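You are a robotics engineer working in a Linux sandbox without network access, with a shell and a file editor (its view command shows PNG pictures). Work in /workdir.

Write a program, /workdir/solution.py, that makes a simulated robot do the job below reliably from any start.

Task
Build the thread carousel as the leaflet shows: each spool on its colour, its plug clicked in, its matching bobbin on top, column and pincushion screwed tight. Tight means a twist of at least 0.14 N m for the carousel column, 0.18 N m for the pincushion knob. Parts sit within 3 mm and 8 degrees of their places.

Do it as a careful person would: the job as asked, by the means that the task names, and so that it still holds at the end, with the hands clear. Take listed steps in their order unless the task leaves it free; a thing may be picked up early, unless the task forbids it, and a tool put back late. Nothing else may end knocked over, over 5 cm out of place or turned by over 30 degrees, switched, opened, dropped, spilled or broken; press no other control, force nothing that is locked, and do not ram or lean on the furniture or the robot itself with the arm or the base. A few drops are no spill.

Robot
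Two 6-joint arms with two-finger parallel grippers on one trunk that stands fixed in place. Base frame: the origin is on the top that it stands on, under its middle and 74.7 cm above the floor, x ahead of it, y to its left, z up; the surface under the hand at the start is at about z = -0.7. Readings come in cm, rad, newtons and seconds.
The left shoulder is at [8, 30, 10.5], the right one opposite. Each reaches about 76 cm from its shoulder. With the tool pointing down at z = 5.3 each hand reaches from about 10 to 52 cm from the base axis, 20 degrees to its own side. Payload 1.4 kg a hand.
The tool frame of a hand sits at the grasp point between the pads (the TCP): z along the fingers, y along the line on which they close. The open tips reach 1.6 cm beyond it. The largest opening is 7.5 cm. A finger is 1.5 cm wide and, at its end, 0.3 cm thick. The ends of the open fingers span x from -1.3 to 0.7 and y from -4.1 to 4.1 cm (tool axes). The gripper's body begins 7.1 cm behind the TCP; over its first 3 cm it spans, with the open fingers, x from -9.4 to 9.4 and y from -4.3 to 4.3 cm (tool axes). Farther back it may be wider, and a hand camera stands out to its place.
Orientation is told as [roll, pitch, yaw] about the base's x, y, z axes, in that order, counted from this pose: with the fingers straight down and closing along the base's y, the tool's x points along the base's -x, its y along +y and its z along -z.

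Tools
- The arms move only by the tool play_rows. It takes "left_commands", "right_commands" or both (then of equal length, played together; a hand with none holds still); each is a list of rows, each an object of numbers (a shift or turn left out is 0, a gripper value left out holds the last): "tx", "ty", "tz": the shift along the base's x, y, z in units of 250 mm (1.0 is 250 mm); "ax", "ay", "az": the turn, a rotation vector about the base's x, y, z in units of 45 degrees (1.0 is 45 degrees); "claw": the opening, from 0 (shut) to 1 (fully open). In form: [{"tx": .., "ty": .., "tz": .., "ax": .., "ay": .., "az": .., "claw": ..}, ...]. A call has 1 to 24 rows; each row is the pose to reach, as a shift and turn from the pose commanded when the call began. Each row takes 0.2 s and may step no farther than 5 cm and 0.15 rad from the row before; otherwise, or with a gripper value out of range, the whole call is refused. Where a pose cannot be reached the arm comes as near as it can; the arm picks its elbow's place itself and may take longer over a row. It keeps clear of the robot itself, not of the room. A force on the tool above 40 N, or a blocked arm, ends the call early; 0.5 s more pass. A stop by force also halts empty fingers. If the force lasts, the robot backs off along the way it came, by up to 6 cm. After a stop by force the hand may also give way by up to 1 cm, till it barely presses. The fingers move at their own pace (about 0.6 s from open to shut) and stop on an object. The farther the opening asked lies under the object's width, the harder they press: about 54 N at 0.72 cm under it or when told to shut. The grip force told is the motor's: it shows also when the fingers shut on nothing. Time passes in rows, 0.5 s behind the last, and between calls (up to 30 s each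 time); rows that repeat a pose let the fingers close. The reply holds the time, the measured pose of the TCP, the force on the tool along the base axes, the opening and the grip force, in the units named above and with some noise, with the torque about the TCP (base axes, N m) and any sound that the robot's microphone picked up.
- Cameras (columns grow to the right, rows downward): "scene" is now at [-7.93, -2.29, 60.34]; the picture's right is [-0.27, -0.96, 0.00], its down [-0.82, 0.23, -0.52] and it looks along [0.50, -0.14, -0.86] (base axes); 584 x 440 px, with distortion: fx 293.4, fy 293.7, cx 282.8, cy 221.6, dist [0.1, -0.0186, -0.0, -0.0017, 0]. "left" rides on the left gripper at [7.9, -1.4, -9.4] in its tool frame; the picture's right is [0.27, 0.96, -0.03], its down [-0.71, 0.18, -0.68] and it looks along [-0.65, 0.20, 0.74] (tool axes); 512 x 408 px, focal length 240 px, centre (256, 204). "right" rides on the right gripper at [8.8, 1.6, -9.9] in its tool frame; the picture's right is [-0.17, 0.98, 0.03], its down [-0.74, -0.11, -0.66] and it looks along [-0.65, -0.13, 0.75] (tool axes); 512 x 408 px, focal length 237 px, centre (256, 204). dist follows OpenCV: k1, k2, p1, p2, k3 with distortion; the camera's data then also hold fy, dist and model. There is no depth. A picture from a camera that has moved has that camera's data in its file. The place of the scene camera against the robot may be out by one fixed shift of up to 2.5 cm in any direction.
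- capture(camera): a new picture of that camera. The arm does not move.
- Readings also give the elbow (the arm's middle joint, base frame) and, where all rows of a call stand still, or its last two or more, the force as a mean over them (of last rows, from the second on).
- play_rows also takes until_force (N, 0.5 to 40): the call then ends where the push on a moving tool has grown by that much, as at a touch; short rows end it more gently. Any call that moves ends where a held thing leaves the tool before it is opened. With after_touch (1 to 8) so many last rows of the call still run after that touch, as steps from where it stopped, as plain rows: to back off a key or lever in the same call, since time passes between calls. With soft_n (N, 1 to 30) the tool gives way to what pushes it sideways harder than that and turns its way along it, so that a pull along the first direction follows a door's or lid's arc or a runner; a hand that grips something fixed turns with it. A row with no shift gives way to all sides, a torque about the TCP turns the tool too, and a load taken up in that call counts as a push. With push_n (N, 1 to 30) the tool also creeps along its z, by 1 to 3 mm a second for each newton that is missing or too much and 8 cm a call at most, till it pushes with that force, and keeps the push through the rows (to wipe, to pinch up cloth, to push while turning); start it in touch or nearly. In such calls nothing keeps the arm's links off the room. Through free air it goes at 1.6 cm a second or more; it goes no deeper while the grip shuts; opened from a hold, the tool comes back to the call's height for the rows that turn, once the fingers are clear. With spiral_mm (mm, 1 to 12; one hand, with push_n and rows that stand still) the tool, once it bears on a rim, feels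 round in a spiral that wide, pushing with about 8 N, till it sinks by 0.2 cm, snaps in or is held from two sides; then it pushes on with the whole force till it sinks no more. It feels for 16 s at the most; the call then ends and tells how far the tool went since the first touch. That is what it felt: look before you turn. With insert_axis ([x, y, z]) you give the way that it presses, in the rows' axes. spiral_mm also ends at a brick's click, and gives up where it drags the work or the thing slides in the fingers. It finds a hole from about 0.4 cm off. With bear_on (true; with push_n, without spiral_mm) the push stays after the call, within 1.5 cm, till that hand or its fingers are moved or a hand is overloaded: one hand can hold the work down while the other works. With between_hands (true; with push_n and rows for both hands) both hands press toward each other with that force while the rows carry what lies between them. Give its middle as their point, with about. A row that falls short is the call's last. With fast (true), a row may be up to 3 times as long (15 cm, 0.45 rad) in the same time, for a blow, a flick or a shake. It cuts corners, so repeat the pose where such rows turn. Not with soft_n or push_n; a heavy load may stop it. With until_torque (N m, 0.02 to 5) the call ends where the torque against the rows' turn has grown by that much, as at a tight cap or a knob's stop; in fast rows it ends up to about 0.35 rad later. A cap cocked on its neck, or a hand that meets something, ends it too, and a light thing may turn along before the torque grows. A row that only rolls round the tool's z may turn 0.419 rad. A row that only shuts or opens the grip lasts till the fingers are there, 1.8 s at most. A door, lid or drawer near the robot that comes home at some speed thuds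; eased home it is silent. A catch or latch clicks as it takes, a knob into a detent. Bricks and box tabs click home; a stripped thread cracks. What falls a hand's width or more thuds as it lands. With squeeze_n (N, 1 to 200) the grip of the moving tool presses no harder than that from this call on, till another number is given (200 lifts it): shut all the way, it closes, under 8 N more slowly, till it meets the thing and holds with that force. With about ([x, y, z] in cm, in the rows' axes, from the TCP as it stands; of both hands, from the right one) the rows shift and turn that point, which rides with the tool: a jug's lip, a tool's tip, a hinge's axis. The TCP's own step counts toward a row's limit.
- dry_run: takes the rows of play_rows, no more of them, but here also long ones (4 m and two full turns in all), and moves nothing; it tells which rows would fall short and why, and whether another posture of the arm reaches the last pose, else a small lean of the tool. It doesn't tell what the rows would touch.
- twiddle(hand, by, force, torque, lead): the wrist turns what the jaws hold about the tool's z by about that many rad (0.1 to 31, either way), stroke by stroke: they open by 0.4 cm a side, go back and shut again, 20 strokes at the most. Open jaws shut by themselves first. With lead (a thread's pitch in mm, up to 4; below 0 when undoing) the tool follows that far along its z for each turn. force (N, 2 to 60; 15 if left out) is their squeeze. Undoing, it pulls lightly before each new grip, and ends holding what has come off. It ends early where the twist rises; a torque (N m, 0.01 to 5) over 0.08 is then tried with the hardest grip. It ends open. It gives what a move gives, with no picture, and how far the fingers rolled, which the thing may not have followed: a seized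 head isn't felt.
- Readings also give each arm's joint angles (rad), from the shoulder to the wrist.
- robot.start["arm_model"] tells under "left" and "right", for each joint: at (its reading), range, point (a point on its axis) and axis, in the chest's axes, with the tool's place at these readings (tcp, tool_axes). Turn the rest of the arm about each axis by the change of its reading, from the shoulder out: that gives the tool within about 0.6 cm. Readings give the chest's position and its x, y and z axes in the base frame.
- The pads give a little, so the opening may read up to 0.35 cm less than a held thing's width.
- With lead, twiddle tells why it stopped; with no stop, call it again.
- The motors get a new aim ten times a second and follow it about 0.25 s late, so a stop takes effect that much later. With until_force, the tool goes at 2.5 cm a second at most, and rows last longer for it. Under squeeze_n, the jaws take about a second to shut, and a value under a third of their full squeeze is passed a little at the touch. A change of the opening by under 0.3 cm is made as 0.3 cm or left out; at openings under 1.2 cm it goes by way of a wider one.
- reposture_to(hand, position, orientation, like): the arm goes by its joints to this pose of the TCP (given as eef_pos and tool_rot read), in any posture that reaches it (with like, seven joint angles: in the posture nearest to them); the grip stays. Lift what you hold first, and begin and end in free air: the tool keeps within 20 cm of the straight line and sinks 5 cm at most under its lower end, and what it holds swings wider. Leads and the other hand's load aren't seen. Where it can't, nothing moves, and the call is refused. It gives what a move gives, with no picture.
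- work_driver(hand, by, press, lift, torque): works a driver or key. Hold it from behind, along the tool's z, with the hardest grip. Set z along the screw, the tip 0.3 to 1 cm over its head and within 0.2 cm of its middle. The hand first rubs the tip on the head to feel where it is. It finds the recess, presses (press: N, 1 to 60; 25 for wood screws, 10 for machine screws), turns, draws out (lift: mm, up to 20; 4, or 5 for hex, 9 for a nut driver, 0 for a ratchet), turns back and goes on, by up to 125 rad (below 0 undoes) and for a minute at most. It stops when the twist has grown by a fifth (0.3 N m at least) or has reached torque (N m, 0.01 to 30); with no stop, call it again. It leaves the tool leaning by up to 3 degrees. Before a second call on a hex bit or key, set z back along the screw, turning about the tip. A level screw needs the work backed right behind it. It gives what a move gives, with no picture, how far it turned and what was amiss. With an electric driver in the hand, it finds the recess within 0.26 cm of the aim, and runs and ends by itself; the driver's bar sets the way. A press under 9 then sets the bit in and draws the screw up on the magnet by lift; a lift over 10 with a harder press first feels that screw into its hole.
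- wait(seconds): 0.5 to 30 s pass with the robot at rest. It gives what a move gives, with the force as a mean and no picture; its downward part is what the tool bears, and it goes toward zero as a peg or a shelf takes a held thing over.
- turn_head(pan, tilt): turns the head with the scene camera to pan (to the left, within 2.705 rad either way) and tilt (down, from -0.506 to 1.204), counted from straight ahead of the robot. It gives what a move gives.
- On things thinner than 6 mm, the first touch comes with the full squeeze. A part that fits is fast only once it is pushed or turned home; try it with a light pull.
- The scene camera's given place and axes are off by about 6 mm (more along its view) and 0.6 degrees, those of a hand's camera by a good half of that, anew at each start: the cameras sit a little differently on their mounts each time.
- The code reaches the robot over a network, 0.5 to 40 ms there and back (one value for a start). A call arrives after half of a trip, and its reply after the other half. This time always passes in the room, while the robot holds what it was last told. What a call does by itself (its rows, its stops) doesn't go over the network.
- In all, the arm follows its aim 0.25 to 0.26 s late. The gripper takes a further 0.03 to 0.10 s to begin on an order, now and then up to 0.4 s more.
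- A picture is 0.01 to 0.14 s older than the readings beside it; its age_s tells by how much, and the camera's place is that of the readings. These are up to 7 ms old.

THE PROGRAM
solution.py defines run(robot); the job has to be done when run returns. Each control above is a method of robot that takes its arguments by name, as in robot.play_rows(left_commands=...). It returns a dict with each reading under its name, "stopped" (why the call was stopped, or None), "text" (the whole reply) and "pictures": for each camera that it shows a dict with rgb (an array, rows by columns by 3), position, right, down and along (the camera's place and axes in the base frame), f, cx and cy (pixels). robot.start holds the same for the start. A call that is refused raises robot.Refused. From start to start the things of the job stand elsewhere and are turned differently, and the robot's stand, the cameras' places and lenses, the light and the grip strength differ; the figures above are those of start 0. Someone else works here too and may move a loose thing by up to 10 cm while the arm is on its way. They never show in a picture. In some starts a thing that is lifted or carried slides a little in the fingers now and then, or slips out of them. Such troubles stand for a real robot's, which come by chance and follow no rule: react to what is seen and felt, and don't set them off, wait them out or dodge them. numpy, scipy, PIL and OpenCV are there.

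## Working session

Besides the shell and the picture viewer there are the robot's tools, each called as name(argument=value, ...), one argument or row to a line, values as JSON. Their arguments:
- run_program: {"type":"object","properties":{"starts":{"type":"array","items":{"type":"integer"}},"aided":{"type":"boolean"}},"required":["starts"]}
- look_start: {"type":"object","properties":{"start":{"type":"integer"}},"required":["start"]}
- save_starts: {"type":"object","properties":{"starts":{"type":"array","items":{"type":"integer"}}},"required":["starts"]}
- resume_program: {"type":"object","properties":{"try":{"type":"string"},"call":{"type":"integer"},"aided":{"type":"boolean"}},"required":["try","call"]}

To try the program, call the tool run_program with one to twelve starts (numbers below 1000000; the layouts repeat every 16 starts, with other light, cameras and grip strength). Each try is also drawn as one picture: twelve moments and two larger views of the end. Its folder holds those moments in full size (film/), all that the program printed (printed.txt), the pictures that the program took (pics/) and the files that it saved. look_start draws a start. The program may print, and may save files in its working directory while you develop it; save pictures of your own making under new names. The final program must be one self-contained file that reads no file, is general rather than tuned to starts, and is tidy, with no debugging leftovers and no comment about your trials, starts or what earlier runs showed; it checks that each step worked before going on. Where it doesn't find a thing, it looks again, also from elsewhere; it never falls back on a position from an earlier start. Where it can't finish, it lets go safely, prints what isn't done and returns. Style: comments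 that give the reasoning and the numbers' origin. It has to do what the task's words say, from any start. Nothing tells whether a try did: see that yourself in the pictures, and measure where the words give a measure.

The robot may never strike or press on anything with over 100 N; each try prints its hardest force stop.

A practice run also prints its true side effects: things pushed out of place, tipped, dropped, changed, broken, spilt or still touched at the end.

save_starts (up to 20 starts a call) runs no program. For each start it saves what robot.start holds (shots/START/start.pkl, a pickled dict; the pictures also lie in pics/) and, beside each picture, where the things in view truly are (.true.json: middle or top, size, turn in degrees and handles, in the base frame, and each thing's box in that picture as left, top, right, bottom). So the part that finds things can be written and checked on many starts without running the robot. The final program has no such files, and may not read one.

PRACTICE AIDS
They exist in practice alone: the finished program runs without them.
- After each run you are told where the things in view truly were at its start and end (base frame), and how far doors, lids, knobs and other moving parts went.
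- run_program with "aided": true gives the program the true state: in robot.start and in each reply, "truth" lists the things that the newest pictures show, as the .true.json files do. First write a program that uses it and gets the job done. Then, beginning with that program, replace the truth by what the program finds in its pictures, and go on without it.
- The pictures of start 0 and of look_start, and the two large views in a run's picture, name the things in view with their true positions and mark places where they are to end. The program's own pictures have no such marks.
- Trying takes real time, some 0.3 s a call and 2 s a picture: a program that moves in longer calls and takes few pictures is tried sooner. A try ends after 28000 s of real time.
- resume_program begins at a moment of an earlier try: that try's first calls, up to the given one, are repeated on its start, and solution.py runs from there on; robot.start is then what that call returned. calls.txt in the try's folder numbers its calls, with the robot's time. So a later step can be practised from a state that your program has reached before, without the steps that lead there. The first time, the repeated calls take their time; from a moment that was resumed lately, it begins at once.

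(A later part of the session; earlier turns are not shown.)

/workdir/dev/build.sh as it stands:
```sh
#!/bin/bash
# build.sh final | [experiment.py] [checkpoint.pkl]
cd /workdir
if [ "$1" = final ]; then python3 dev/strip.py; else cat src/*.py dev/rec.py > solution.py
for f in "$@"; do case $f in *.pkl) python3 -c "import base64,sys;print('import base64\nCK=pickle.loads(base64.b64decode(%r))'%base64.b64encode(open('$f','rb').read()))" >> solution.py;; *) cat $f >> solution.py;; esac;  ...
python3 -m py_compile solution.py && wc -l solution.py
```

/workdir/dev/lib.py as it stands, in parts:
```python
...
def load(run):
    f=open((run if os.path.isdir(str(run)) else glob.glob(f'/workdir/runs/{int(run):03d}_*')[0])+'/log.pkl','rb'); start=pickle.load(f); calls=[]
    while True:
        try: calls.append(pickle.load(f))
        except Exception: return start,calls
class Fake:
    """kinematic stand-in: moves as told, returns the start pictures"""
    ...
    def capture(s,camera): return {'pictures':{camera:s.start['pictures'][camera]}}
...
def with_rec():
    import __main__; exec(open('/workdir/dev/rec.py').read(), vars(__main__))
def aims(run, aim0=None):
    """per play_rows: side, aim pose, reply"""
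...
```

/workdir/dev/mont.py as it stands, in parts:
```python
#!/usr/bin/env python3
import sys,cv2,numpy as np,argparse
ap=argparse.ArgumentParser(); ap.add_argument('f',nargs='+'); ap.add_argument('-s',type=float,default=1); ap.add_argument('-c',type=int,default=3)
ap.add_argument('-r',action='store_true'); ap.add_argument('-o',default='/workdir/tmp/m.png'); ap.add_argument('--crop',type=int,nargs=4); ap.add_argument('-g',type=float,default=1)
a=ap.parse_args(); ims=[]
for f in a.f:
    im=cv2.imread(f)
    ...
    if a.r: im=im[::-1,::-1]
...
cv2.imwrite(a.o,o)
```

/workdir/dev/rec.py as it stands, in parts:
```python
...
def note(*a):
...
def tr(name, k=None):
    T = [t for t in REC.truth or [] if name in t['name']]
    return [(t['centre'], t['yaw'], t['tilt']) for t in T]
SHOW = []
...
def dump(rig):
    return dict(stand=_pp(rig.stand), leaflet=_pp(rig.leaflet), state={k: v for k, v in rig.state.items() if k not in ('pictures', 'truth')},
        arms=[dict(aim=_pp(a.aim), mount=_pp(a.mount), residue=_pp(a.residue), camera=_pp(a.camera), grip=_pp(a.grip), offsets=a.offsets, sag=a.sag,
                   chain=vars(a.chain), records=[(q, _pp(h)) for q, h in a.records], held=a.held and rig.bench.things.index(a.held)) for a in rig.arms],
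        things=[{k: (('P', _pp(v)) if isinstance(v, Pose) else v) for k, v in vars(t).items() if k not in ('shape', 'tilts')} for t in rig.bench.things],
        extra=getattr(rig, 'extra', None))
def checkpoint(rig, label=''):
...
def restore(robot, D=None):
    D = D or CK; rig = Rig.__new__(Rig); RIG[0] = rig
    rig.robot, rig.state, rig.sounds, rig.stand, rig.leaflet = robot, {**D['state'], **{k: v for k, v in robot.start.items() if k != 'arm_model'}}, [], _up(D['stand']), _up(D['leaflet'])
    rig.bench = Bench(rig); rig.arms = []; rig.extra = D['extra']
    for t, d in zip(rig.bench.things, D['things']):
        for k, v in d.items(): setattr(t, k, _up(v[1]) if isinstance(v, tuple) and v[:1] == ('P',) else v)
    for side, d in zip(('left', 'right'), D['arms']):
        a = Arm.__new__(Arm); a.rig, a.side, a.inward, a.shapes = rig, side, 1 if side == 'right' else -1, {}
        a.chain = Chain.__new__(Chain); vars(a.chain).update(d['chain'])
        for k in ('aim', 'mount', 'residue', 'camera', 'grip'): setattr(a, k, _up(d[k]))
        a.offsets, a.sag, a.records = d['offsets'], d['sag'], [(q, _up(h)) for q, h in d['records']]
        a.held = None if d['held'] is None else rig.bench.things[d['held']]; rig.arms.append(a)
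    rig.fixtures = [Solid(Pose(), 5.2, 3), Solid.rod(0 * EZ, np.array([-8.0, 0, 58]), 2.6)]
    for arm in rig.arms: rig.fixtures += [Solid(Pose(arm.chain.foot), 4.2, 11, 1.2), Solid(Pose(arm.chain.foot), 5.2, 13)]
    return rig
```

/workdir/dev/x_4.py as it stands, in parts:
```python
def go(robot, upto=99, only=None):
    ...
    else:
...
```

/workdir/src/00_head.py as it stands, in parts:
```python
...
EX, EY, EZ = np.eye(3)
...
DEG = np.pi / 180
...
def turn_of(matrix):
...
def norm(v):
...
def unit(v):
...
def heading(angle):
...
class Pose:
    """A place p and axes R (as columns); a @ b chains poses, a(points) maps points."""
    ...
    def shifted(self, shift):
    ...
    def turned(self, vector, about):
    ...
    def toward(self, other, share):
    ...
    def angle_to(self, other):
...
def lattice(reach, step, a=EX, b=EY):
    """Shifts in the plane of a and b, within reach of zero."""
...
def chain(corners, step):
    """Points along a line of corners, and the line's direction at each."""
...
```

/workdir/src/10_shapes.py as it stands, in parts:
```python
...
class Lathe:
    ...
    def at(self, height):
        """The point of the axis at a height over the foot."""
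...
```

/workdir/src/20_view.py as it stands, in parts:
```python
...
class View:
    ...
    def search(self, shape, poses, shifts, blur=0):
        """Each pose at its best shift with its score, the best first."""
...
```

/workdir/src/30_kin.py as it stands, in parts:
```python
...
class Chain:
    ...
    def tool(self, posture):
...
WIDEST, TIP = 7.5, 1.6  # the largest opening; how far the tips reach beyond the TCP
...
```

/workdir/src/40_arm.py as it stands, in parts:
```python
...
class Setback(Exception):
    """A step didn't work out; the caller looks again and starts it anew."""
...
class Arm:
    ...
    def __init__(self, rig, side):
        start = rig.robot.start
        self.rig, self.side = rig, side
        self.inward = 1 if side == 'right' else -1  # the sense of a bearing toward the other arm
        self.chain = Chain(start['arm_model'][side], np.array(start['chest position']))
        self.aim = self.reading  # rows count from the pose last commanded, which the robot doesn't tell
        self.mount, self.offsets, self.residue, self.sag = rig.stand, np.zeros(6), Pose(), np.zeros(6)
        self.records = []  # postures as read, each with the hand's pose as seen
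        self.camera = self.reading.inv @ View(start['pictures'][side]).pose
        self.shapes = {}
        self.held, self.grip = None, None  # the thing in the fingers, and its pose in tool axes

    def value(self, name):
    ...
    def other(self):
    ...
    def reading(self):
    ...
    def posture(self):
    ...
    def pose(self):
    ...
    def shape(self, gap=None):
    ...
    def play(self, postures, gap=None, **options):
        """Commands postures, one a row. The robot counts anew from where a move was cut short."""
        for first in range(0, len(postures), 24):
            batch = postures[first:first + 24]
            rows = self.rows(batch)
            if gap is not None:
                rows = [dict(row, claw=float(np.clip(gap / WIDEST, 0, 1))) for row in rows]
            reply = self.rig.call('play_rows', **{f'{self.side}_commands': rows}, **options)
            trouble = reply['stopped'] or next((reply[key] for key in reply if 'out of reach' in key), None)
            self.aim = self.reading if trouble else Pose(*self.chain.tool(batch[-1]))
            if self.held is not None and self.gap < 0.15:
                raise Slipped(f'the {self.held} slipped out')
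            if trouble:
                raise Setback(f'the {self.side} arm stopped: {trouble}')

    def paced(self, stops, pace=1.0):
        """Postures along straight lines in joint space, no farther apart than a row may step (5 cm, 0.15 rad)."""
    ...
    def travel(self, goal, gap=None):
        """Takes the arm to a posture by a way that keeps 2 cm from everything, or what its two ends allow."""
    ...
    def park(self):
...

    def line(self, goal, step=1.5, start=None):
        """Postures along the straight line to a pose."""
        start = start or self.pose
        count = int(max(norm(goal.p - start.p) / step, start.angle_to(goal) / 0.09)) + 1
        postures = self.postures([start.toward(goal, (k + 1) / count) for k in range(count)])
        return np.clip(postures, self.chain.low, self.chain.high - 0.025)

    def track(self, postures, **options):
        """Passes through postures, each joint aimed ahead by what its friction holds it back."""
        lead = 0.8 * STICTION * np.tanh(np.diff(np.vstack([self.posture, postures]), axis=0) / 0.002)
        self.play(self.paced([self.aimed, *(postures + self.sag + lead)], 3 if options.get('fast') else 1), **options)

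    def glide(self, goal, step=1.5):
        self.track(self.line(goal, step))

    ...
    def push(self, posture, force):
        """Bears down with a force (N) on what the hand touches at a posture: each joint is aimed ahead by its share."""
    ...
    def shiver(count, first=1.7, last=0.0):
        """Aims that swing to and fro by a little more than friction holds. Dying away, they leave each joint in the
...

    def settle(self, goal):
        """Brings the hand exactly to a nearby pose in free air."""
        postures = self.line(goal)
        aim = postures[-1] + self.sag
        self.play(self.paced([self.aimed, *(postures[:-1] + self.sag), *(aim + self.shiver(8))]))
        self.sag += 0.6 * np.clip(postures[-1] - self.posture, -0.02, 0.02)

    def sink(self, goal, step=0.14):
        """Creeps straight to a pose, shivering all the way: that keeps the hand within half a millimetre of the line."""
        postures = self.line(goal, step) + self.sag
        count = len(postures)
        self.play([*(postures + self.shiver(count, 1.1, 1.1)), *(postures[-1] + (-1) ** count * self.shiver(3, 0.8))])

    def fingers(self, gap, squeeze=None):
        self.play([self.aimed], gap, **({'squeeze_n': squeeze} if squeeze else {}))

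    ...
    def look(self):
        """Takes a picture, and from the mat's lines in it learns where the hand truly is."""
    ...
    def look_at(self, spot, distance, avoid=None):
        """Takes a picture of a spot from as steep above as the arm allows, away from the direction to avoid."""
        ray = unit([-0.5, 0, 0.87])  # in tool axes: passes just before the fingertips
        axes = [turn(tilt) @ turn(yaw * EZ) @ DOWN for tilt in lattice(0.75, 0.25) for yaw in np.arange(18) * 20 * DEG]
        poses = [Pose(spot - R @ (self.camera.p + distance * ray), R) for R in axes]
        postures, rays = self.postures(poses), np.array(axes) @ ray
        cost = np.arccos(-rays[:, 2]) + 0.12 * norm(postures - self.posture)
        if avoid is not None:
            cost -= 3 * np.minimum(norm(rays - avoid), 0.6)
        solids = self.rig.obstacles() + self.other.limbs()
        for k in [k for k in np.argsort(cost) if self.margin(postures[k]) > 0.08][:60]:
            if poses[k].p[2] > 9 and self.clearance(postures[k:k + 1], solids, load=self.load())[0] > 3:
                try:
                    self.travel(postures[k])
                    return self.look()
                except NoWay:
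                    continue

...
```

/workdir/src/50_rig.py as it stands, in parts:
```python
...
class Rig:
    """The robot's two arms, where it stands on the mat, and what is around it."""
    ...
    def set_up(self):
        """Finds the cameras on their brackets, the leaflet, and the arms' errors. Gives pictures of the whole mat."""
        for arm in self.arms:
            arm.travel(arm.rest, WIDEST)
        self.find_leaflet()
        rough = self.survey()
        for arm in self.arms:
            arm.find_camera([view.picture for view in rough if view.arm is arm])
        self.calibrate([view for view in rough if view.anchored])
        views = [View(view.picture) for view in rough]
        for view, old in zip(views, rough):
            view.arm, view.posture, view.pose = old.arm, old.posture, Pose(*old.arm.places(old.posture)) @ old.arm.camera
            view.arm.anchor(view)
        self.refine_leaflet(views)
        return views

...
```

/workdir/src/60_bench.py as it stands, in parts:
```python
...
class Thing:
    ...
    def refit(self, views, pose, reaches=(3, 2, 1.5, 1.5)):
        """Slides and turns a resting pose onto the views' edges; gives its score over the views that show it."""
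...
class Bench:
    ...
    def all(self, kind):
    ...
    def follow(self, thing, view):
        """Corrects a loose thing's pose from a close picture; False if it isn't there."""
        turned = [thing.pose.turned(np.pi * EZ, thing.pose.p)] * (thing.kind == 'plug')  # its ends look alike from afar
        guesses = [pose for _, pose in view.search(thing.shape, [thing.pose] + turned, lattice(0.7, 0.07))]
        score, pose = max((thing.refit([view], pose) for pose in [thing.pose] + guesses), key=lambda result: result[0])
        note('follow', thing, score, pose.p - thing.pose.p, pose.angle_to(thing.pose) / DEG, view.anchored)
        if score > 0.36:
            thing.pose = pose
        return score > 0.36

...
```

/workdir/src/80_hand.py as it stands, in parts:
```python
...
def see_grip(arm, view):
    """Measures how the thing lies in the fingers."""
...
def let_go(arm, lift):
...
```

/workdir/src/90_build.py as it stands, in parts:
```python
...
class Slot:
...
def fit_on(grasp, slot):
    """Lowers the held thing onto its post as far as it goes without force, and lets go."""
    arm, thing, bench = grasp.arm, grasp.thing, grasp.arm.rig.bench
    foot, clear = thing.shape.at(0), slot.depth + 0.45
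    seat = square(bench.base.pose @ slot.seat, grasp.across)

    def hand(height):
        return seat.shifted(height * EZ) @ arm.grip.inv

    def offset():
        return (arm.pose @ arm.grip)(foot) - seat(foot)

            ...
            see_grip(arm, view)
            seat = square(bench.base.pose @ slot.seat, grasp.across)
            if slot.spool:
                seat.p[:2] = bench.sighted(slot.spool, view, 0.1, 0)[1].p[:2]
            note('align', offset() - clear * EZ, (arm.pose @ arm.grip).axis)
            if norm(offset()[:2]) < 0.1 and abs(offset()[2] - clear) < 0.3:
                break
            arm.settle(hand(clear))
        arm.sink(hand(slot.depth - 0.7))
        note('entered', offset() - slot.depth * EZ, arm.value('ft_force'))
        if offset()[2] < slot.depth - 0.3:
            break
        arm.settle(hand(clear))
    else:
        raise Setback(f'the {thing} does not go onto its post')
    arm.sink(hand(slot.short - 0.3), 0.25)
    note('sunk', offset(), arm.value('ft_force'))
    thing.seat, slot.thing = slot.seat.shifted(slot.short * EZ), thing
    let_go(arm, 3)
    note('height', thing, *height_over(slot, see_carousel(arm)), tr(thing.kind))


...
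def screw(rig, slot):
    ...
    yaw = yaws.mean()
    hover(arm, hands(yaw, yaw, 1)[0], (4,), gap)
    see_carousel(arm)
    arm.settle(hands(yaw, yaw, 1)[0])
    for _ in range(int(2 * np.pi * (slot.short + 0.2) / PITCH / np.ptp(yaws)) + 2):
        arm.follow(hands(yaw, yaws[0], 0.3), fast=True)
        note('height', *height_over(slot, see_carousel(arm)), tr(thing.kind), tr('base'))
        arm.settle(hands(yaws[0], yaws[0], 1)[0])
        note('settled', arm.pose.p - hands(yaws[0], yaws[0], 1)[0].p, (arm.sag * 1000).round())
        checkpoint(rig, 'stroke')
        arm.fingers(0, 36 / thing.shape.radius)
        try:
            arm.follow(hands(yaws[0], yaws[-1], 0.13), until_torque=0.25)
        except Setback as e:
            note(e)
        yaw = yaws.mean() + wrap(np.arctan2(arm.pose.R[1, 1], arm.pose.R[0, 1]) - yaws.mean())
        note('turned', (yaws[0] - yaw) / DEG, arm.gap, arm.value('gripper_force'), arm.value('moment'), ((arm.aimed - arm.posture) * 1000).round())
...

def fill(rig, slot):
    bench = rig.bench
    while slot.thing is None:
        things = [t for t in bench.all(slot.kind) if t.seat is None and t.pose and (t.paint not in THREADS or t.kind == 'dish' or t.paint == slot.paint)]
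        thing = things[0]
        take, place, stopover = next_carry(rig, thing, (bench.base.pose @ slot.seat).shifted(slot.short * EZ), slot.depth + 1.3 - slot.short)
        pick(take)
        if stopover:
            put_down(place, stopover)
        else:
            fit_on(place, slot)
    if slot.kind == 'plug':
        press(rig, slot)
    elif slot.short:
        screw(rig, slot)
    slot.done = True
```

View /workdir/tmp/m.png

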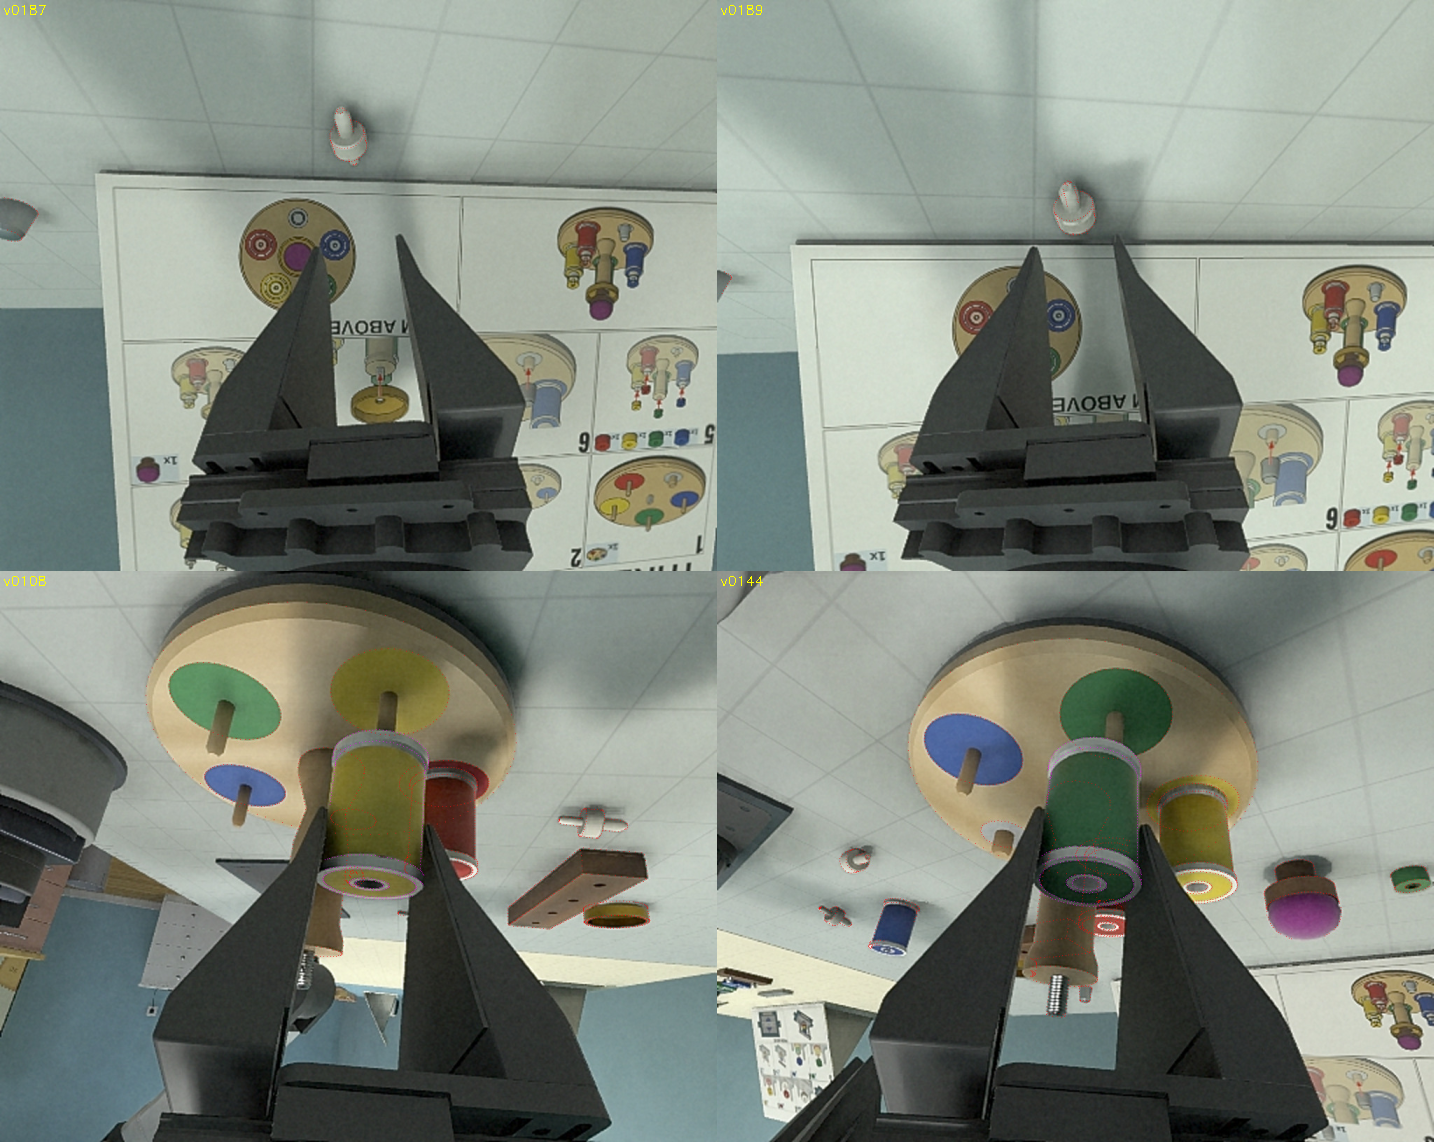

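```bash
cd /workdir && cat > dev/t17.py <<'E'
exec(open('/workdir/dev/lib.py').read())
rig=Rig(Fake(10))
for run,ck in ((11,None),(15,'runs/011_start10/ck0115.pkl')):
    a0=ck and {s:Pose(*d['aim']) for s,d in zip(('left','right'),pickle.load(open(ck,'rb'))['arms'])}
    calls=load(run)[1]; prev=None
    for i,s,aim,r in aims(run,a0):
        if s!='left': continue
        a=rig.arms[0]; rig.state.update(r); q=a.posture
        print(i,len(calls[i-1][1]['left_commands']),((a.chain.posture(aim.p,aim.R)-q)*1000).round().astype(int),'moved',None if prev is None else ((q-prev)*1000).round().astype(int)); prev=q
E
python3 dev/t17.py | sed 's/  */ /g' | head -62
```

```text
2 6 [ -4 -9 12 -16 6 -2] moved None
8 24 [ 6 10 -10 7 -13 -4] moved [ 1259 482 -396 217 -446 -1913]
9 1 [ 3 5 -9 8 -8 -13] moved [ 19 11 -6 1 -11 -16]
12 7 [ -5 16 -19 -3 -7 8] moved [-501 610 -652 2 -46 151]
15 8 [-3 -7 9 13 6 -2] moved [-434 -739 682 90 193 -40]
18 7 [ 4 18 -14 -11 -11 -3] moved [ 11 710 -528 -357 -292 -72]
21 7 [ -4 -13 6 0 10 8] moved [-545 -199 205 -22 181 169]
24 5 [ 7 -15 15 8 -14 10] moved [ 24 -409 310 359 -47 89]
27 6 [-15 -12 14 -9 -4 -20] moved [-160 -742 498 32 -206 -246]
30 15 [ 1 1 -8 -12 10 3] moved [ 322 266 -93 -326 671 1873]
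65 8 [ 2 12 -21 1 1 10] moved None
67 10 [ 1 -5 -6 -11 7 6] moved [ 11 22 132 -147 -16 12]
69 9 [-1 -4 -8 -7 8 3] moved [ 0 13 60 -92 5 6]
71 1 [ 1 -4 -8 -7 8 2] moved [-1 0 0 0 0 1]
72 3 [ 1 -21 -22 4 5 4] moved [ -1 -13 -82 107 1 -1]
75 11 [ -2 7 -15 14 25 3] moved [-1000 -104 -49 160 89 -735]
77 9 [ 1 -4 -10 3 17 9] moved [ -2 12 80 -92 8 -5]
79 8 [ 3 -10 -7 0 20 7] moved [ 1 -3 8 -6 1 8]
81 8 [ 1 -5 -14 7 21 8] moved [ 2 1 -8 13 4 0]
83 8 [ 1 -7 -12 4 19 13] moved [ 2 2 -2 4 4 -4]
85 11 [ 4 -6 2 -9 20 8] moved [ -2 1 27 -34 0 7]
86 13 [ 5 -2 -3 -6 15 10] moved [ -1 8 68 -78 5 -3]
87 1 [ 4 -2 -3 -6 16 9] moved [1 0 0 0 0 1]
88 4 [ 2 -19 -22 13 19 12] moved [ 1 -11 -98 111 0 1]
91 10 [ 4 -12 7 -29 0 12] moved [1057 -521 612 -420 -161 759]
93 10 [ 0 -3 -2 -15 8 3] moved [ 8 19 130 -183 10 23]
95 9 [ -1 -7 0 -19 9 4] moved [ -1 43 65 -105 -6 -4]
97 1 [ -1 -5 -2 -15 9 4] moved [ 0 -2 2 -4 -1 0]
98 3 [ -2 -13 -16 -3 12 3] moved [ 2 -46 -83 128 -1 1]
101 15 [ 11 -2 -10 6 -21 19] moved [-902 94 -287 447 -375 878]
103 9 [ 19 -7 -1 -5 -17 19] moved [-10 23 66 -98 -15 4]
105 8 [ 23 -9 -2 1 -19 17] moved [ 8 0 2 0 -9 9]
107 8 [ 23 -10 0 -5 -17 19] moved [ 11 0 -1 11 -11 -1]
109 11 [ 22 -3 10 -17 -18 21] moved [ 3 3 26 -36 -4 0]
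110 8 [ 25 -12 -7 -1 -20 22] moved [ -2 -1 -21 31 2 0]
112 8 [ 21 -10 -4 3 -21 20] moved [ 3 -4 -5 -2 -1 2]
114 8 [ 22 -9 -3 3 -21 22] moved [ 0 -1 0 2 -3 1]
116 8 [ 22 -9 -5 3 -20 21] moved [-1 2 0 3 -3 3]
118 12 [ 21 -3 9 -13 -20 17] moved [ -1 4 23 -30 -2 3]
119 8 [ 19 -13 -6 0 -13 17] moved [ 3 0 -23 35 -7 1]
121 8 [ 20 -11 -5 -3 -16 17] moved [ 0 -4 -3 2 6 -1]
123 12 [ 21 -11 6 -12 -18 15] moved [ -1 9 28 -40 3 0]
124 13 [ 22 -5 4 -11 -18 17] moved [ -2 15 63 -83 0 -4]
125 1 [ 21 -4 2 -9 -17 19] moved [ 1 -1 1 -2 -1 -2]
126 4 [ 22 -17 -15 15 -17 18] moved [ 0 -32 -93 114 0 3]
129 19 [ -3 -10 -2 -7 18 -10] moved [1299 -45 -1 10 463 -979]
131 10 [ -8 -3 -4 -16 14 -5] moved [ 32 1 140 -171 -8 13]
133 9 [-10 -4 -7 -12 13 -5] moved [ -10 35 68 -107 11 -11]
135 1 [-11 -4 -7 -12 13 -6] moved [0 0 0 0 0 0]
136 3 [ -6 -10 -23 2 7 -3] moved [ 2 -42 -80 121 0 -1]
141 16 [ 5 -4 -8 4 16 9] moved [-1690 -79 -109 201 89 -364]
143 9 [ 10 -16 2 -6 12 13] moved [ -1 25 69 -103 2 -2]
145 8 [ 7 -16 1 -4 15 11] moved [10 -5 4 2 1 11]
147 8 [ 10 -16 3 -5 12 15] moved [ 0 -4 2 2 4 1]
149 8 [ 8 -18 2 -2 12 14] moved [ 4 1 1 -1 1 4]
151 12 [ 7 -18 6 -9 16 10] moved [ 1 7 36 -41 -7 4]
152 12 [ 6 -14 13 -17 16 12] moved [ -1 16 58 -76 1 -3]
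153 1 [ 9 -13 12 -16 12 13] moved [-3 -1 1 -1 4 -2]
154 4 [ 9 -26 -12 11 12 15] moved [ 2 -27 -93 118 -2 2]
157 9 [ 2 -1 -3 2 5 8] moved [1059 -542 144 252 -41 300]
```

```bash
cd /workdir && cat > dev/t17.py <<'E'
exec(open('/workdir/dev/lib.py').read())
rig=Rig(Fake(10))
for side in (0,1):
  for run,ck in ((11,None),(15,'runs/011_start10/ck0115.pkl')):
    a0=ck and {s:Pose(*d['aim']) for s,d in zip(('left','right'),pickle.load(open(ck,'rb'))['arms'])}
    calls=load(run)[1]; a=rig.arms[side]
    for i,s,aim,r in aims(run,a0):
        if s!=a.side: continue
        w=np.array([x['tz'] for x in calls[i-1][1][s+'_commands']])
        if r['stopped']: print('stop')
        if len(w)<8 or not (np.diff(w[-6:])[1:]*np.diff(w[-6:])[:-1]<0).all(): continue
        rig.state.update(r); q=a.posture
        print(s[0],i,((a.chain.posture(aim.p,aim.R)-q)*1000).round().astype(int),aim.p-a.reading.p,(turn_of(a.reading.R.T@aim.R)*1000).round().astype(int))
E
python3 dev/t17.py | sed 's/  */ /g; s/\b0\././g' | awk 'NR%2==0 || /stop/'
```

```text
l 69 [-1 -4 -8 -7 8 3] [.44 .1 .32] [ -9 -18 4]
l 79 [ 3 -10 -7 0 20 7] [.49 .09 .5 ] [ -6 -26 4]
l 83 [ 1 -7 -12 4 19 13] [.47 .02 .54] [ -5 -24 10]
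l 86 [ 5 -2 -3 -6 15 10] [.52 .04 .11] [ -6 -18 4]
l 95 [ -1 -7 0 -19 9 4] [.48 .16 .35] [-11 -24 7]
l 105 [ 23 -9 -2 1 -19 17] [.46 .13 .39] [-10 -21 3]
l 109 [ 22 -3 10 -17 -18 21] [ .53 .07 -.03] [-11 -20 8]
l 112 [ 21 -10 -4 3 -21 20] [.43 .06 .51] [-10 -23 9]
l 116 [ 22 -9 -5 3 -20 21] [.45 .07 .47] [-10 -22 8]
l 119 [ 19 -13 -6 0 -13 17] [.54 .01 .6 ] [-18 -20 11]
l 123 [ 21 -11 6 -12 -18 15] [.48 .04 .29] [-15 -23 6]
l 133 [-10 -4 -7 -12 13 -5] [.52 .14 .35] [-10 -22 5]
l 145 [ 7 -16 1 -4 15 11] [.49 .1 .39] [-11 -23 3]
l 149 [ 8 -18 2 -2 12 14] [.44 .16 .4 ] [ -8 -21 6]
r 58 [ 1 0 2 -7 -1 4] [ .07 .12 -.06] [-4 -4 2]
r 68 [-2 -2 -2 -2 2 1] [ .11 -.05 .07] [ 4 -4 2]
r 80 [-1 -2 -2 -3 0 3] [ .06 -.15 .05] [-6 -2 0]
r 93 [ -1 -4 1 -10 5 -2] [.07 .13 .22] [ 2 -11 -10]
r 97 [-3 -5 -1 -1 7 1] [.03 .03 .23] [ 0 -8 -2]
r 5 [-1 -1 0 1 1 2] [-. -.01 .05] [-1 -1 3]
r 15 [-1 -1 -2 3 2 0] [-.01 -.02 .09] [ 1 -2 1]
r 29 [ 2 -2 -3 2 1 4] [-.07 .03 .12] [2 0 1]
r 43 [-2 -4 2 1 2 1] [-.01 -.09 .07] [ 2 -1 3]
stop
r 161 [-4 -2 4 -1 0 8] [-.06 -.05 -.08] [ 2 1 11]
r 175 [ 1 -3 1 -3 0 13] [-.04 .1 .04] [-4 -3 14]
r 179 [ 1 1 7 -9 -2 12] [-.02 .05 -.19] [ 0 -2 11]
stop
```

```bash
cd /workdir && python3 - <<'E'
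p='/workdir/src/40_arm.py'; s=open(p).read()
s=s.replace('''        self.aim = self.reading  # rows count from the pose last commanded, which the robot doesn't tell
        self.mount, self.offsets, self.residue, self.sag = rig.stand, np.zeros(6), Pose(), np.zeros(6)
''','''        self.aim = self.reading  # rows count from the pose last commanded, which the robot doesn't tell
        self.checks = 0  # how often that guess has been checked since it was made
        self.mount, self.offsets, self.residue = rig.stand, np.zeros(6), Pose()
''')
s=s.replace('''            self.aim = self.reading if trouble else Pose(*self.chain.tool(batch[-1]))
''','''            self.aim, self.checks = (self.reading, 0) if trouble else (Pose(*self.chain.tool(batch[-1])), self.checks)
''')
a=s.index('    def settle(self'); b=s.index('    def sink')
s=s[:a]+'''    def settle(self, goal):
        """Brings the hand exactly to a nearby pose in free air. Where it comes to rest is the true commanded pose."""
        postures = self.line(goal)
        self.play(self.paced([self.aimed, *postures[:-1], *(postures[-1] + self.shiver(8))]))
        if self.checks == 0 or norm(self.aim.p - self.reading.p) < 0.5:
            self.checks += 1
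            self.aim = self.aim.toward(self.reading, max(1 / self.checks, 0.3))

'''+s[b:]
s=s.replace(' + self.sag','')
s=s.replace('''        start = start or self.pose
''','''        start = self.pose
        if start.angle_to(goal) > 0.5:
            raise Setback('a short move would turn the hand farther than was planned')
''').replace("step=1.5, start=None)","step=1.5)")
open(p,'w').write(s)
p='/workdir/src/50_rig.py'; s=open(p).read()
s=s.replace('''            arm.travel(arm.rest, WIDEST)
''','''            arm.travel(arm.rest, WIDEST)
            arm.settle(arm.pose)
''')
open(p,'w').write(s)
p='/workdir/src/90_build.py'; s=open(p).read()
s=s.replace(", (arm.sag * 1000).round())",")")
a=s.index("        arm.sink(hand(slot.depth - 0.7))"); b=s.index("    else:\n        raise Setback(f'the {thing} does not go")
s=s[:a]+'''        for stir in (0, 0.15, 0.3):  # where it stands on the post's chamfer, a small circle lets it drop
            arm.sink(hand(entered - 0.45), stir=stir)
            note('entered', stir, offset() - slot.depth * EZ, arm.value('ft_force'))
            if offset()[2] < entered:
                break
        if offset()[2] < entered:
            break
        arm.settle(hand(clear))
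'''+s[b:]
s=s.replace("foot, clear = thing.shape.at(0), slot.depth + 0.45","foot, clear, entered = thing.shape.at(0), slot.depth + 0.4, slot.depth - 0.42")
s=s.replace('''        thing = things[0]
''','''        thing = things[0]
        if thing.kind == 'plug':
            inspect(rig, thing)
''')
s=s.replace('''def fill(rig''','''def inspect(rig, thing):
    arm = min(rig.arms, key=lambda arm: norm(arm.foot - thing.pose.p))
    arm.other.park()
    view = arm.look_at(thing.pose.p, 19)
    results = [thing.refit([view], view.search(thing.shape, [pose], lattice(0.7, 0.07))[0][1]) for pose in (thing.pose, thing.pose.turned(np.pi * EZ, thing.pose.p))]
    note('inspect', [r[0] for r in results], unit(view.pose.p - thing.pose.p) @ thing.pose.axis)
    thing.pose = max(results, key=lambda r: r[0])[1]


def fill(rig''')
open(p,'w').write(s)
p='/workdir/src/40_arm.py'; s=open(p).read()
a=s.index('    def sink'); b=s.index('    def fingers')
s=s[:a]+'''    def sink(self, goal, step=0.14, stir=0.0):
        """Creeps straight to a pose, or round it at a radius. Shivering keeps it within half a millimetre of its way."""
        circle = stir * heading(np.arange(10) * 36 * DEG)
        postures = self.postures([goal.shifted(shift) for shift in circle] + [goal]) if stir else self.line(goal, step)
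        count = len(postures)
        self.play([*(postures + self.shiver(count, 1.2, 1.2)), *(postures[-1] + (-1) ** count * self.shiver(3, 0.8))])

'''+s[b:]
s=s.replace("if poses[k].p[2] > 9 and self.clearance","if self.clearance")
open(p,'w').write(s)
p='/workdir/src/60_bench.py'; s=open(p).read()
a=s.index("        turned = [thing.pose.turned"); b=s.index("        score, pose = max((thing.refit([view], pose)")
s=s[:a]+'''        guesses = [view.search(thing.shape, [thing.pose], lattice(0.7, 0.07))[0][1]]
'''+s[b:]
open(p,'w').write(s)
p='/workdir/dev/rec.py'; s=open(p).read()
s=s.replace("sag=a.sag","checks=a.checks").replace("a.offsets, a.sag, a.records = d['offsets'], d['sag'],","a.offsets, a.checks, a.records = d['offsets'], d.get('checks', 0),")
s=s.replace("    T = [t for t in REC.truth or [] if name in t['name']]\n","    T = [t for t in REC.truth or [] if t['name'].endswith(name)]\n    if len(T) > 1: T = [t for t in T if t['centre'][2] > 3]\n")
open(p,'w').write(s)
E
echo "def experiment(robot): go(robot,6)" > tmp/e.py; dev/build.sh dev/x_4.py tmp/e.py runs/015_start10/ck0298.pkl
```

```text
1856 solution.py
```

resume_program(
  try="015_start10",
  call=298,
  aided=true,
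)

```text
start 10: the program ran to its end; ended at 484 s after 78 calls; force stops 0; side effects: none; picture: runs/016_start10/film.png
truly, at the start (base frame, cm): carousel base middle [18.8, -1.0, 1.8], turned 0.0 degrees; red silk spool middle [45.0, 28.1, 1.9], turned 163.0 degrees; red silk bobbin middle [39.6, 22.2, 0.2], turned -151.0 degrees; yellow silk spool middle [37.4, 29.6, 1.9], turned -110.0 degrees; yellow silk bobbin middle [50.5, 22.7, 0.2], turned 177.0 degrees; green silk spool middle [32.5, 42.1, 1.9], turned -120.0 degrees; green silk bobbin middle [38.8, 10.2, 0.2], turned 156.0 degrees; blue silk spool middle [22.9, -28.1, 1.9], turned 105.0 degrees; blue silk bobbin middle [44.2, 13.3, 0.2], turned 154.0 degrees; quilting thimble middle [55.7, -32.1, 0.7], turned 64.0 degrees; brass dish middle [40.9, -31.8, 0.3], turned -36.0 degrees; bobbin plug middle [50.5, -11.0, 0.5], turned -45.0 degrees; bobbin plug middle [32.7, -9.6, 0.5], turned 122.0 degrees; bobbin plug middle [15.4, -20.8, 0.5], turned -151.0 degrees; bobbin plug middle [19.5, -35.2, 0.5], turned -139.0 degrees; carousel column middle [38.0, -1.6, 1.2], turned 163.0 degrees
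truly, at the end (base frame, cm): carousel base middle [18.8, -1.1, 1.8], turned -2.0 degrees; red silk spool middle [24.0, -3.0, 3.9], turned 145.0 degrees; red silk bobbin middle [39.6, 22.2, 0.2], turned -151.0 degrees; yellow silk spool middle [22.2, 3.3, 3.9], turned 145.0 degrees; yellow silk bobbin middle [50.5, 22.7, 0.2], turned 177.0 degrees; green silk spool middle [15.7, 3.5, 3.9], turned 164.0 degrees; green silk bobbin middle [38.8, 10.2, 0.2], turned 156.0 degrees; blue silk spool middle [13.4, -2.6, 3.9], turned 150.0 degrees; blue silk bobbin middle [44.2, 13.3, 0.2], turned 154.0 degrees; quilting thimble middle [55.7, -32.1, 0.7], turned 64.0 degrees; brass dish middle [40.9, -31.8, 0.3], turned -36.0 degrees; bobbin plug middle [24.0, -3.1, 6.6], turned -87.0 degrees; bobbin plug middle [32.7, -9.6, 0.5], turned 122.0 degrees; bobbin plug middle [15.4, -20.8, 0.5], turned -151.0 degrees; bobbin plug middle [19.5, -35.2, 0.5], turned -139.0 degrees; carousel column middle [18.8, -1.1, 6.8], turned -75.0 degrees
real 102 in calls 93 cpu 9 calls 78
```

```bash
cd /workdir && W=220 dev/n 016 'carousel'
```

```text
[0 395s] CHECKPOINT 298 before 5 red plug
[3 400s] inspect [np.float64(.8008012423908195), np.float64(.7140308653415316)] -.207
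[3 400s] plan plug 3.39 right .805 .682 -120.0 [24.39 -19.71 .9]
[6 409s] follow plug .687 [-.02 . .] .93 True
[8 411s] follow plug .763 [.01 .05 .] .402 True
[10 414s] follow plug .802 [-.02 -.06 .] .215 True
[10 414s] at grasp [. .07 .18]
[11 415s] gap 1.62 56.6
[13 416s] grip plug .743 [.01 -.01 -.] [-.06 -1.68 -.11] 1.62
[16 419s] grip plug .744 [.03 -.01 .02] [.02 .19 .03] 1.62
[21 426s] follow plug .778 [.06 -. .] .255 True
[25 428s] inspect [np.float64(.8379023830747414), np.float64(.6369683386787187)] -.072
[25 428s] plan plug 1.848 right .803 1.045 -65.0 None
[28 430s] follow plug .81 [-.01 . -.] .185 True
[30 433s] follow plug .476 [.01 -.04 -.] .141 True
[32 435s] follow plug .738 [.02 .01 -.] .37 True
[32 435s] at grasp [-.07 .02 .06]
[33 436s] gap 1.62 56.8
[35 437s] grip plug .557 [-.07 .02 -.01] [.41 -3.54 -.88] 1.62
[39 442s] grip plug .59 [.02 -.02 .02] [-.33 -.68 .59] 1.62
[39 442s] sighted red spool .737 [-.01 -. .]
[39 442s] align [-.02 -.33 2.57] [.01 . 1.]
[41 444s] grip plug .641 [-.01 -.01 .03] [-.18 1.24 .34] 1.62
[41 444s] sighted red spool .595 [-.02 -.02 -.]
[41 444s] align [.03 -.11 -.21] [.01 .02 1.]
[43 447s] grip plug .643 [-.02 -. .03] [-.11 .75 .2] 1.62
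[43 447s] sighted red spool .619 [-.02 . .]
[43 447s] align [.05 -.03 .02] [. .01 1.]
[44 450s] entered 0 [.18 .19 -.46] [.6, .0, 2.0]
[45 452s] sunk [.11 .38 1.] [-.4, -2.4, 4.5]
[48 454s] sighted plug .564 [-.04 .01 .58]
[48 454s] height plug .564 1.035 [([24.0, -3.0, 7.6], -88.0, 4)]
[48 454s] press .755 left
[57 464s] sighted plug .083 [-.01 -. -.14]
[57 464s] height .083 .313 [. .25 -.32]
[57 464s] CHECKPOINT 355 before press
[60 467s] push 4 .4 [.1, 1.9, 4.4] [-.08 -.15 .27] [([24.0, -3.1, 7.1], -88.0, 2)] []
[62 468s] push 8 .4 [2.5, -3.4, 12.0] [-.1 -.17 .1] [([24.0, -3.1, 7.0], -88.0, 2)] []
[63 468s] reply play_rows None {'heard': 'snap'}
[64 470s] push 12 .4 [.2, .7, 10.7] [-.06 -.16 -.35] [([24.0, -3.1, 6.6], -88.0, 2)] ['snap']
[66 472s] push 16 .4 [-.2, .3, 14.2] [-.07 -.15 -.4] [([24.0, -3.1, 6.6], -88.0, 2)] ['snap']
[68 474s] push 20 .4 [-.8, 1.2, 18.2] [-.1 -.15 -.44] [([24.0, -3.1, 6.6], -88.0, 2)] ['snap']
[70 475s] push 24 .4 [.1, 1.3, 21.7] [-.14 -.14 -.51] [([24.0, -3.1, 6.6], -88.0, 2)] ['snap']
[72 477s] push 28 .4 [.4, .1, 25.0] [-.2 -. -.71] [([24.0, -3.1, 6.6], -87.0, 2)] ['snap']
[76 481s] sighted plug .553 [-.01 .01 -.01]
[76 481s] height .553 -.01
[78 484s] CHECKPOINT 376 end
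```

```bash
cd /workdir && r=runs/016_start10; dev/mont.py $r/v0003.jpg $r/v0025.jpg $r/v0030.jpg $r/v0032.jpg $r/v0035.jpg $r/v0043.jpg $r/v0048.jpg $r/v0057.jpg $r/v0076.jpg --crop 360 100 680 460 -s 1.4 -c 3
```

```text
(no output)
```

View /workdir/tmp/m.png

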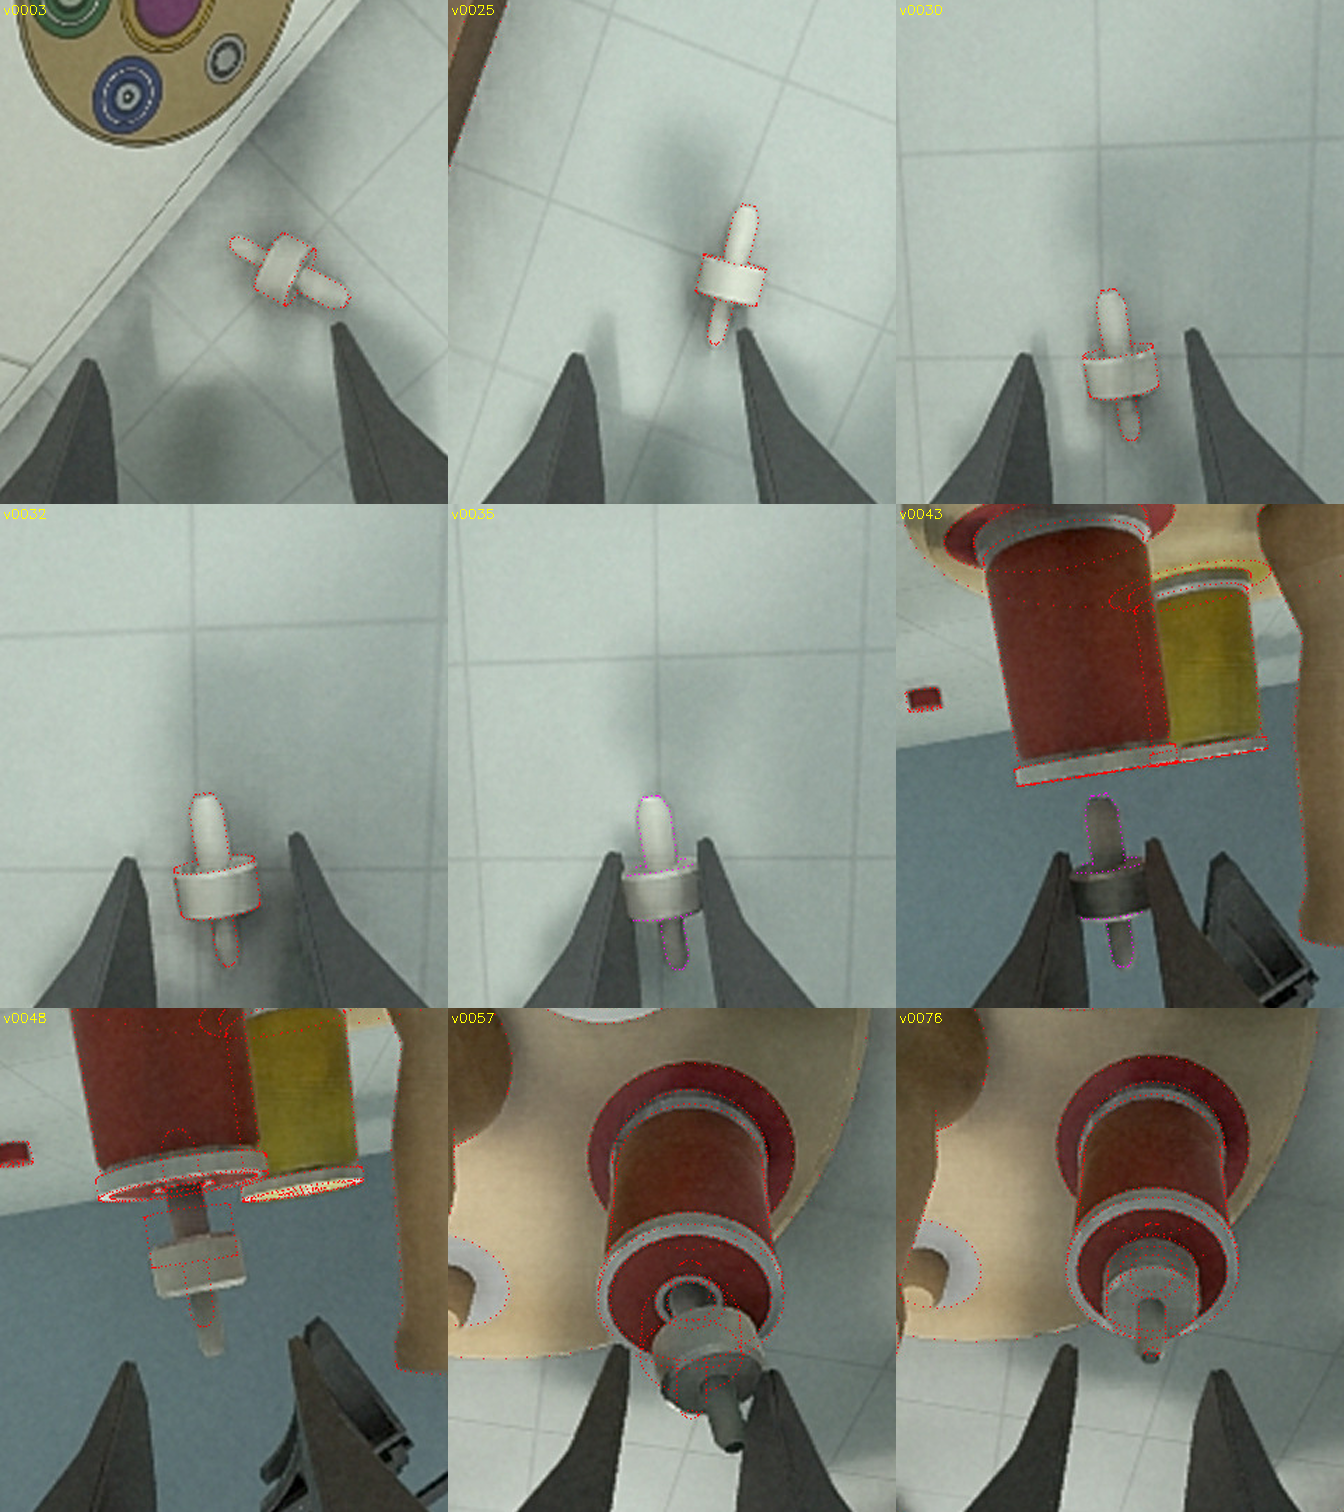

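```bash
cd /workdir && python3 - <<'E'
p='/workdir/src/90_build.py'; s=open(p).read()
s=s.replace('''        for stir in (0, 0.15, 0.3):''','''        checkpoint(rig=arm.rig, label='aligned')
        if 'ALIGNED' in globals(): ALIGNED(arm, slot, hand, offset)
        for stir in (0, 0.15, 0.3):''')
open(p,'w').write(s)
E
cat > tmp/e.py <<'E'
def ALIGNED(arm,slot,hand,offset):
    for h in (1.3,1.0,.8):
        arm.sink(hand(h)); REC.capture(camera=arm.side); note('h',h,offset(),arm.value('ft_force'),tr('plug'))
    for f in (2,4,6,8,10,12,15,18,21):
        arm.push(arm.postures([hand(offset()[2])])[0],f); REC.capture(camera=arm.side)
        note('f',f,offset(),arm.value('ft_force'),((arm.aimed-arm.posture)*1000).round(),tr('plug'),tr('red silk spool'))
        if arm.rig.sounds: break
    arm.push(arm.posture,0); see_grip(arm,arm.look()); note(offset(),tr('plug'))
    let_go(arm,3); arm.look(); note(tr('plug'),tr('red silk spool'))
    raise SystemExit
def experiment(robot):
    try: go(robot,6)
    except SystemExit: pass
E
dev/build.sh dev/x_4.py tmp/e.py runs/015_start10/ck0298.pkl
```

```text
1870 solution.py
```

resume_program(
  try="015_start10",
  call=298,
  aided=true,
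)

```text
start 10: the program ran to its end; ended at 475 s after 74 calls; force stops 0; side effects: none; picture: runs/017_start10/film.png
truly, at the start (base frame, cm): carousel base middle [18.8, -1.0, 1.8], turned 0.0 degrees; red silk spool middle [45.0, 28.1, 1.9], turned 163.0 degrees; red silk bobbin middle [39.6, 22.2, 0.2], turned -151.0 degrees; yellow silk spool middle [37.4, 29.6, 1.9], turned -110.0 degrees; yellow silk bobbin middle [50.5, 22.7, 0.2], turned 177.0 degrees; green silk spool middle [32.5, 42.1, 1.9], turned -120.0 degrees; green silk bobbin middle [38.8, 10.2, 0.2], turned 156.0 degrees; blue silk spool middle [22.9, -28.1, 1.9], turned 105.0 degrees; blue silk bobbin middle [44.2, 13.3, 0.2], turned 154.0 degrees; quilting thimble middle [55.7, -32.1, 0.7], turned 64.0 degrees; brass dish middle [40.9, -31.8, 0.3], turned -36.0 degrees; bobbin plug middle [50.5, -11.0, 0.5], turned -45.0 degrees; bobbin plug middle [32.7, -9.6, 0.5], turned 122.0 degrees; bobbin plug middle [15.4, -20.8, 0.5], turned -151.0 degrees; bobbin plug middle [19.5, -35.2, 0.5], turned -139.0 degrees; carousel column middle [38.0, -1.6, 1.2], turned 163.0 degrees
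truly, at the end (base frame, cm): carousel base middle [18.8, -1.1, 1.8], turned -2.0 degrees; red silk spool middle [24.0, -3.0, 3.9], turned 146.0 degrees; red silk bobbin middle [39.6, 22.2, 0.2], turned -151.0 degrees; yellow silk spool middle [22.2, 3.3, 3.9], turned 145.0 degrees; yellow silk bobbin middle [50.5, 22.7, 0.2], turned 177.0 degrees; green silk spool middle [15.7, 3.5, 3.9], turned 164.0 degrees; green silk bobbin middle [38.8, 10.2, 0.2], turned 156.0 degrees; blue silk spool middle [13.4, -2.6, 3.9], turned 150.0 degrees; blue silk bobbin middle [44.2, 13.3, 0.2], turned 154.0 degrees; quilting thimble middle [55.7, -32.1, 0.7], turned 64.0 degrees; brass dish middle [40.9, -31.8, 0.3], turned -36.0 degrees; bobbin plug middle [24.0, -3.0, 7.1], turned -90.0 degrees; bobbin plug middle [15.4, -20.8, 0.5], turned -151.0 degrees; bobbin plug middle [19.5, -35.2, 0.5], turned -139.0 degrees; carousel column middle [18.8, -1.1, 6.8], turned -75.0 degrees; pincushion knob middle [34.7, 4.5, 2.1], turned -95.0 degrees
real 102 in calls 94 cpu 8 calls 74
```

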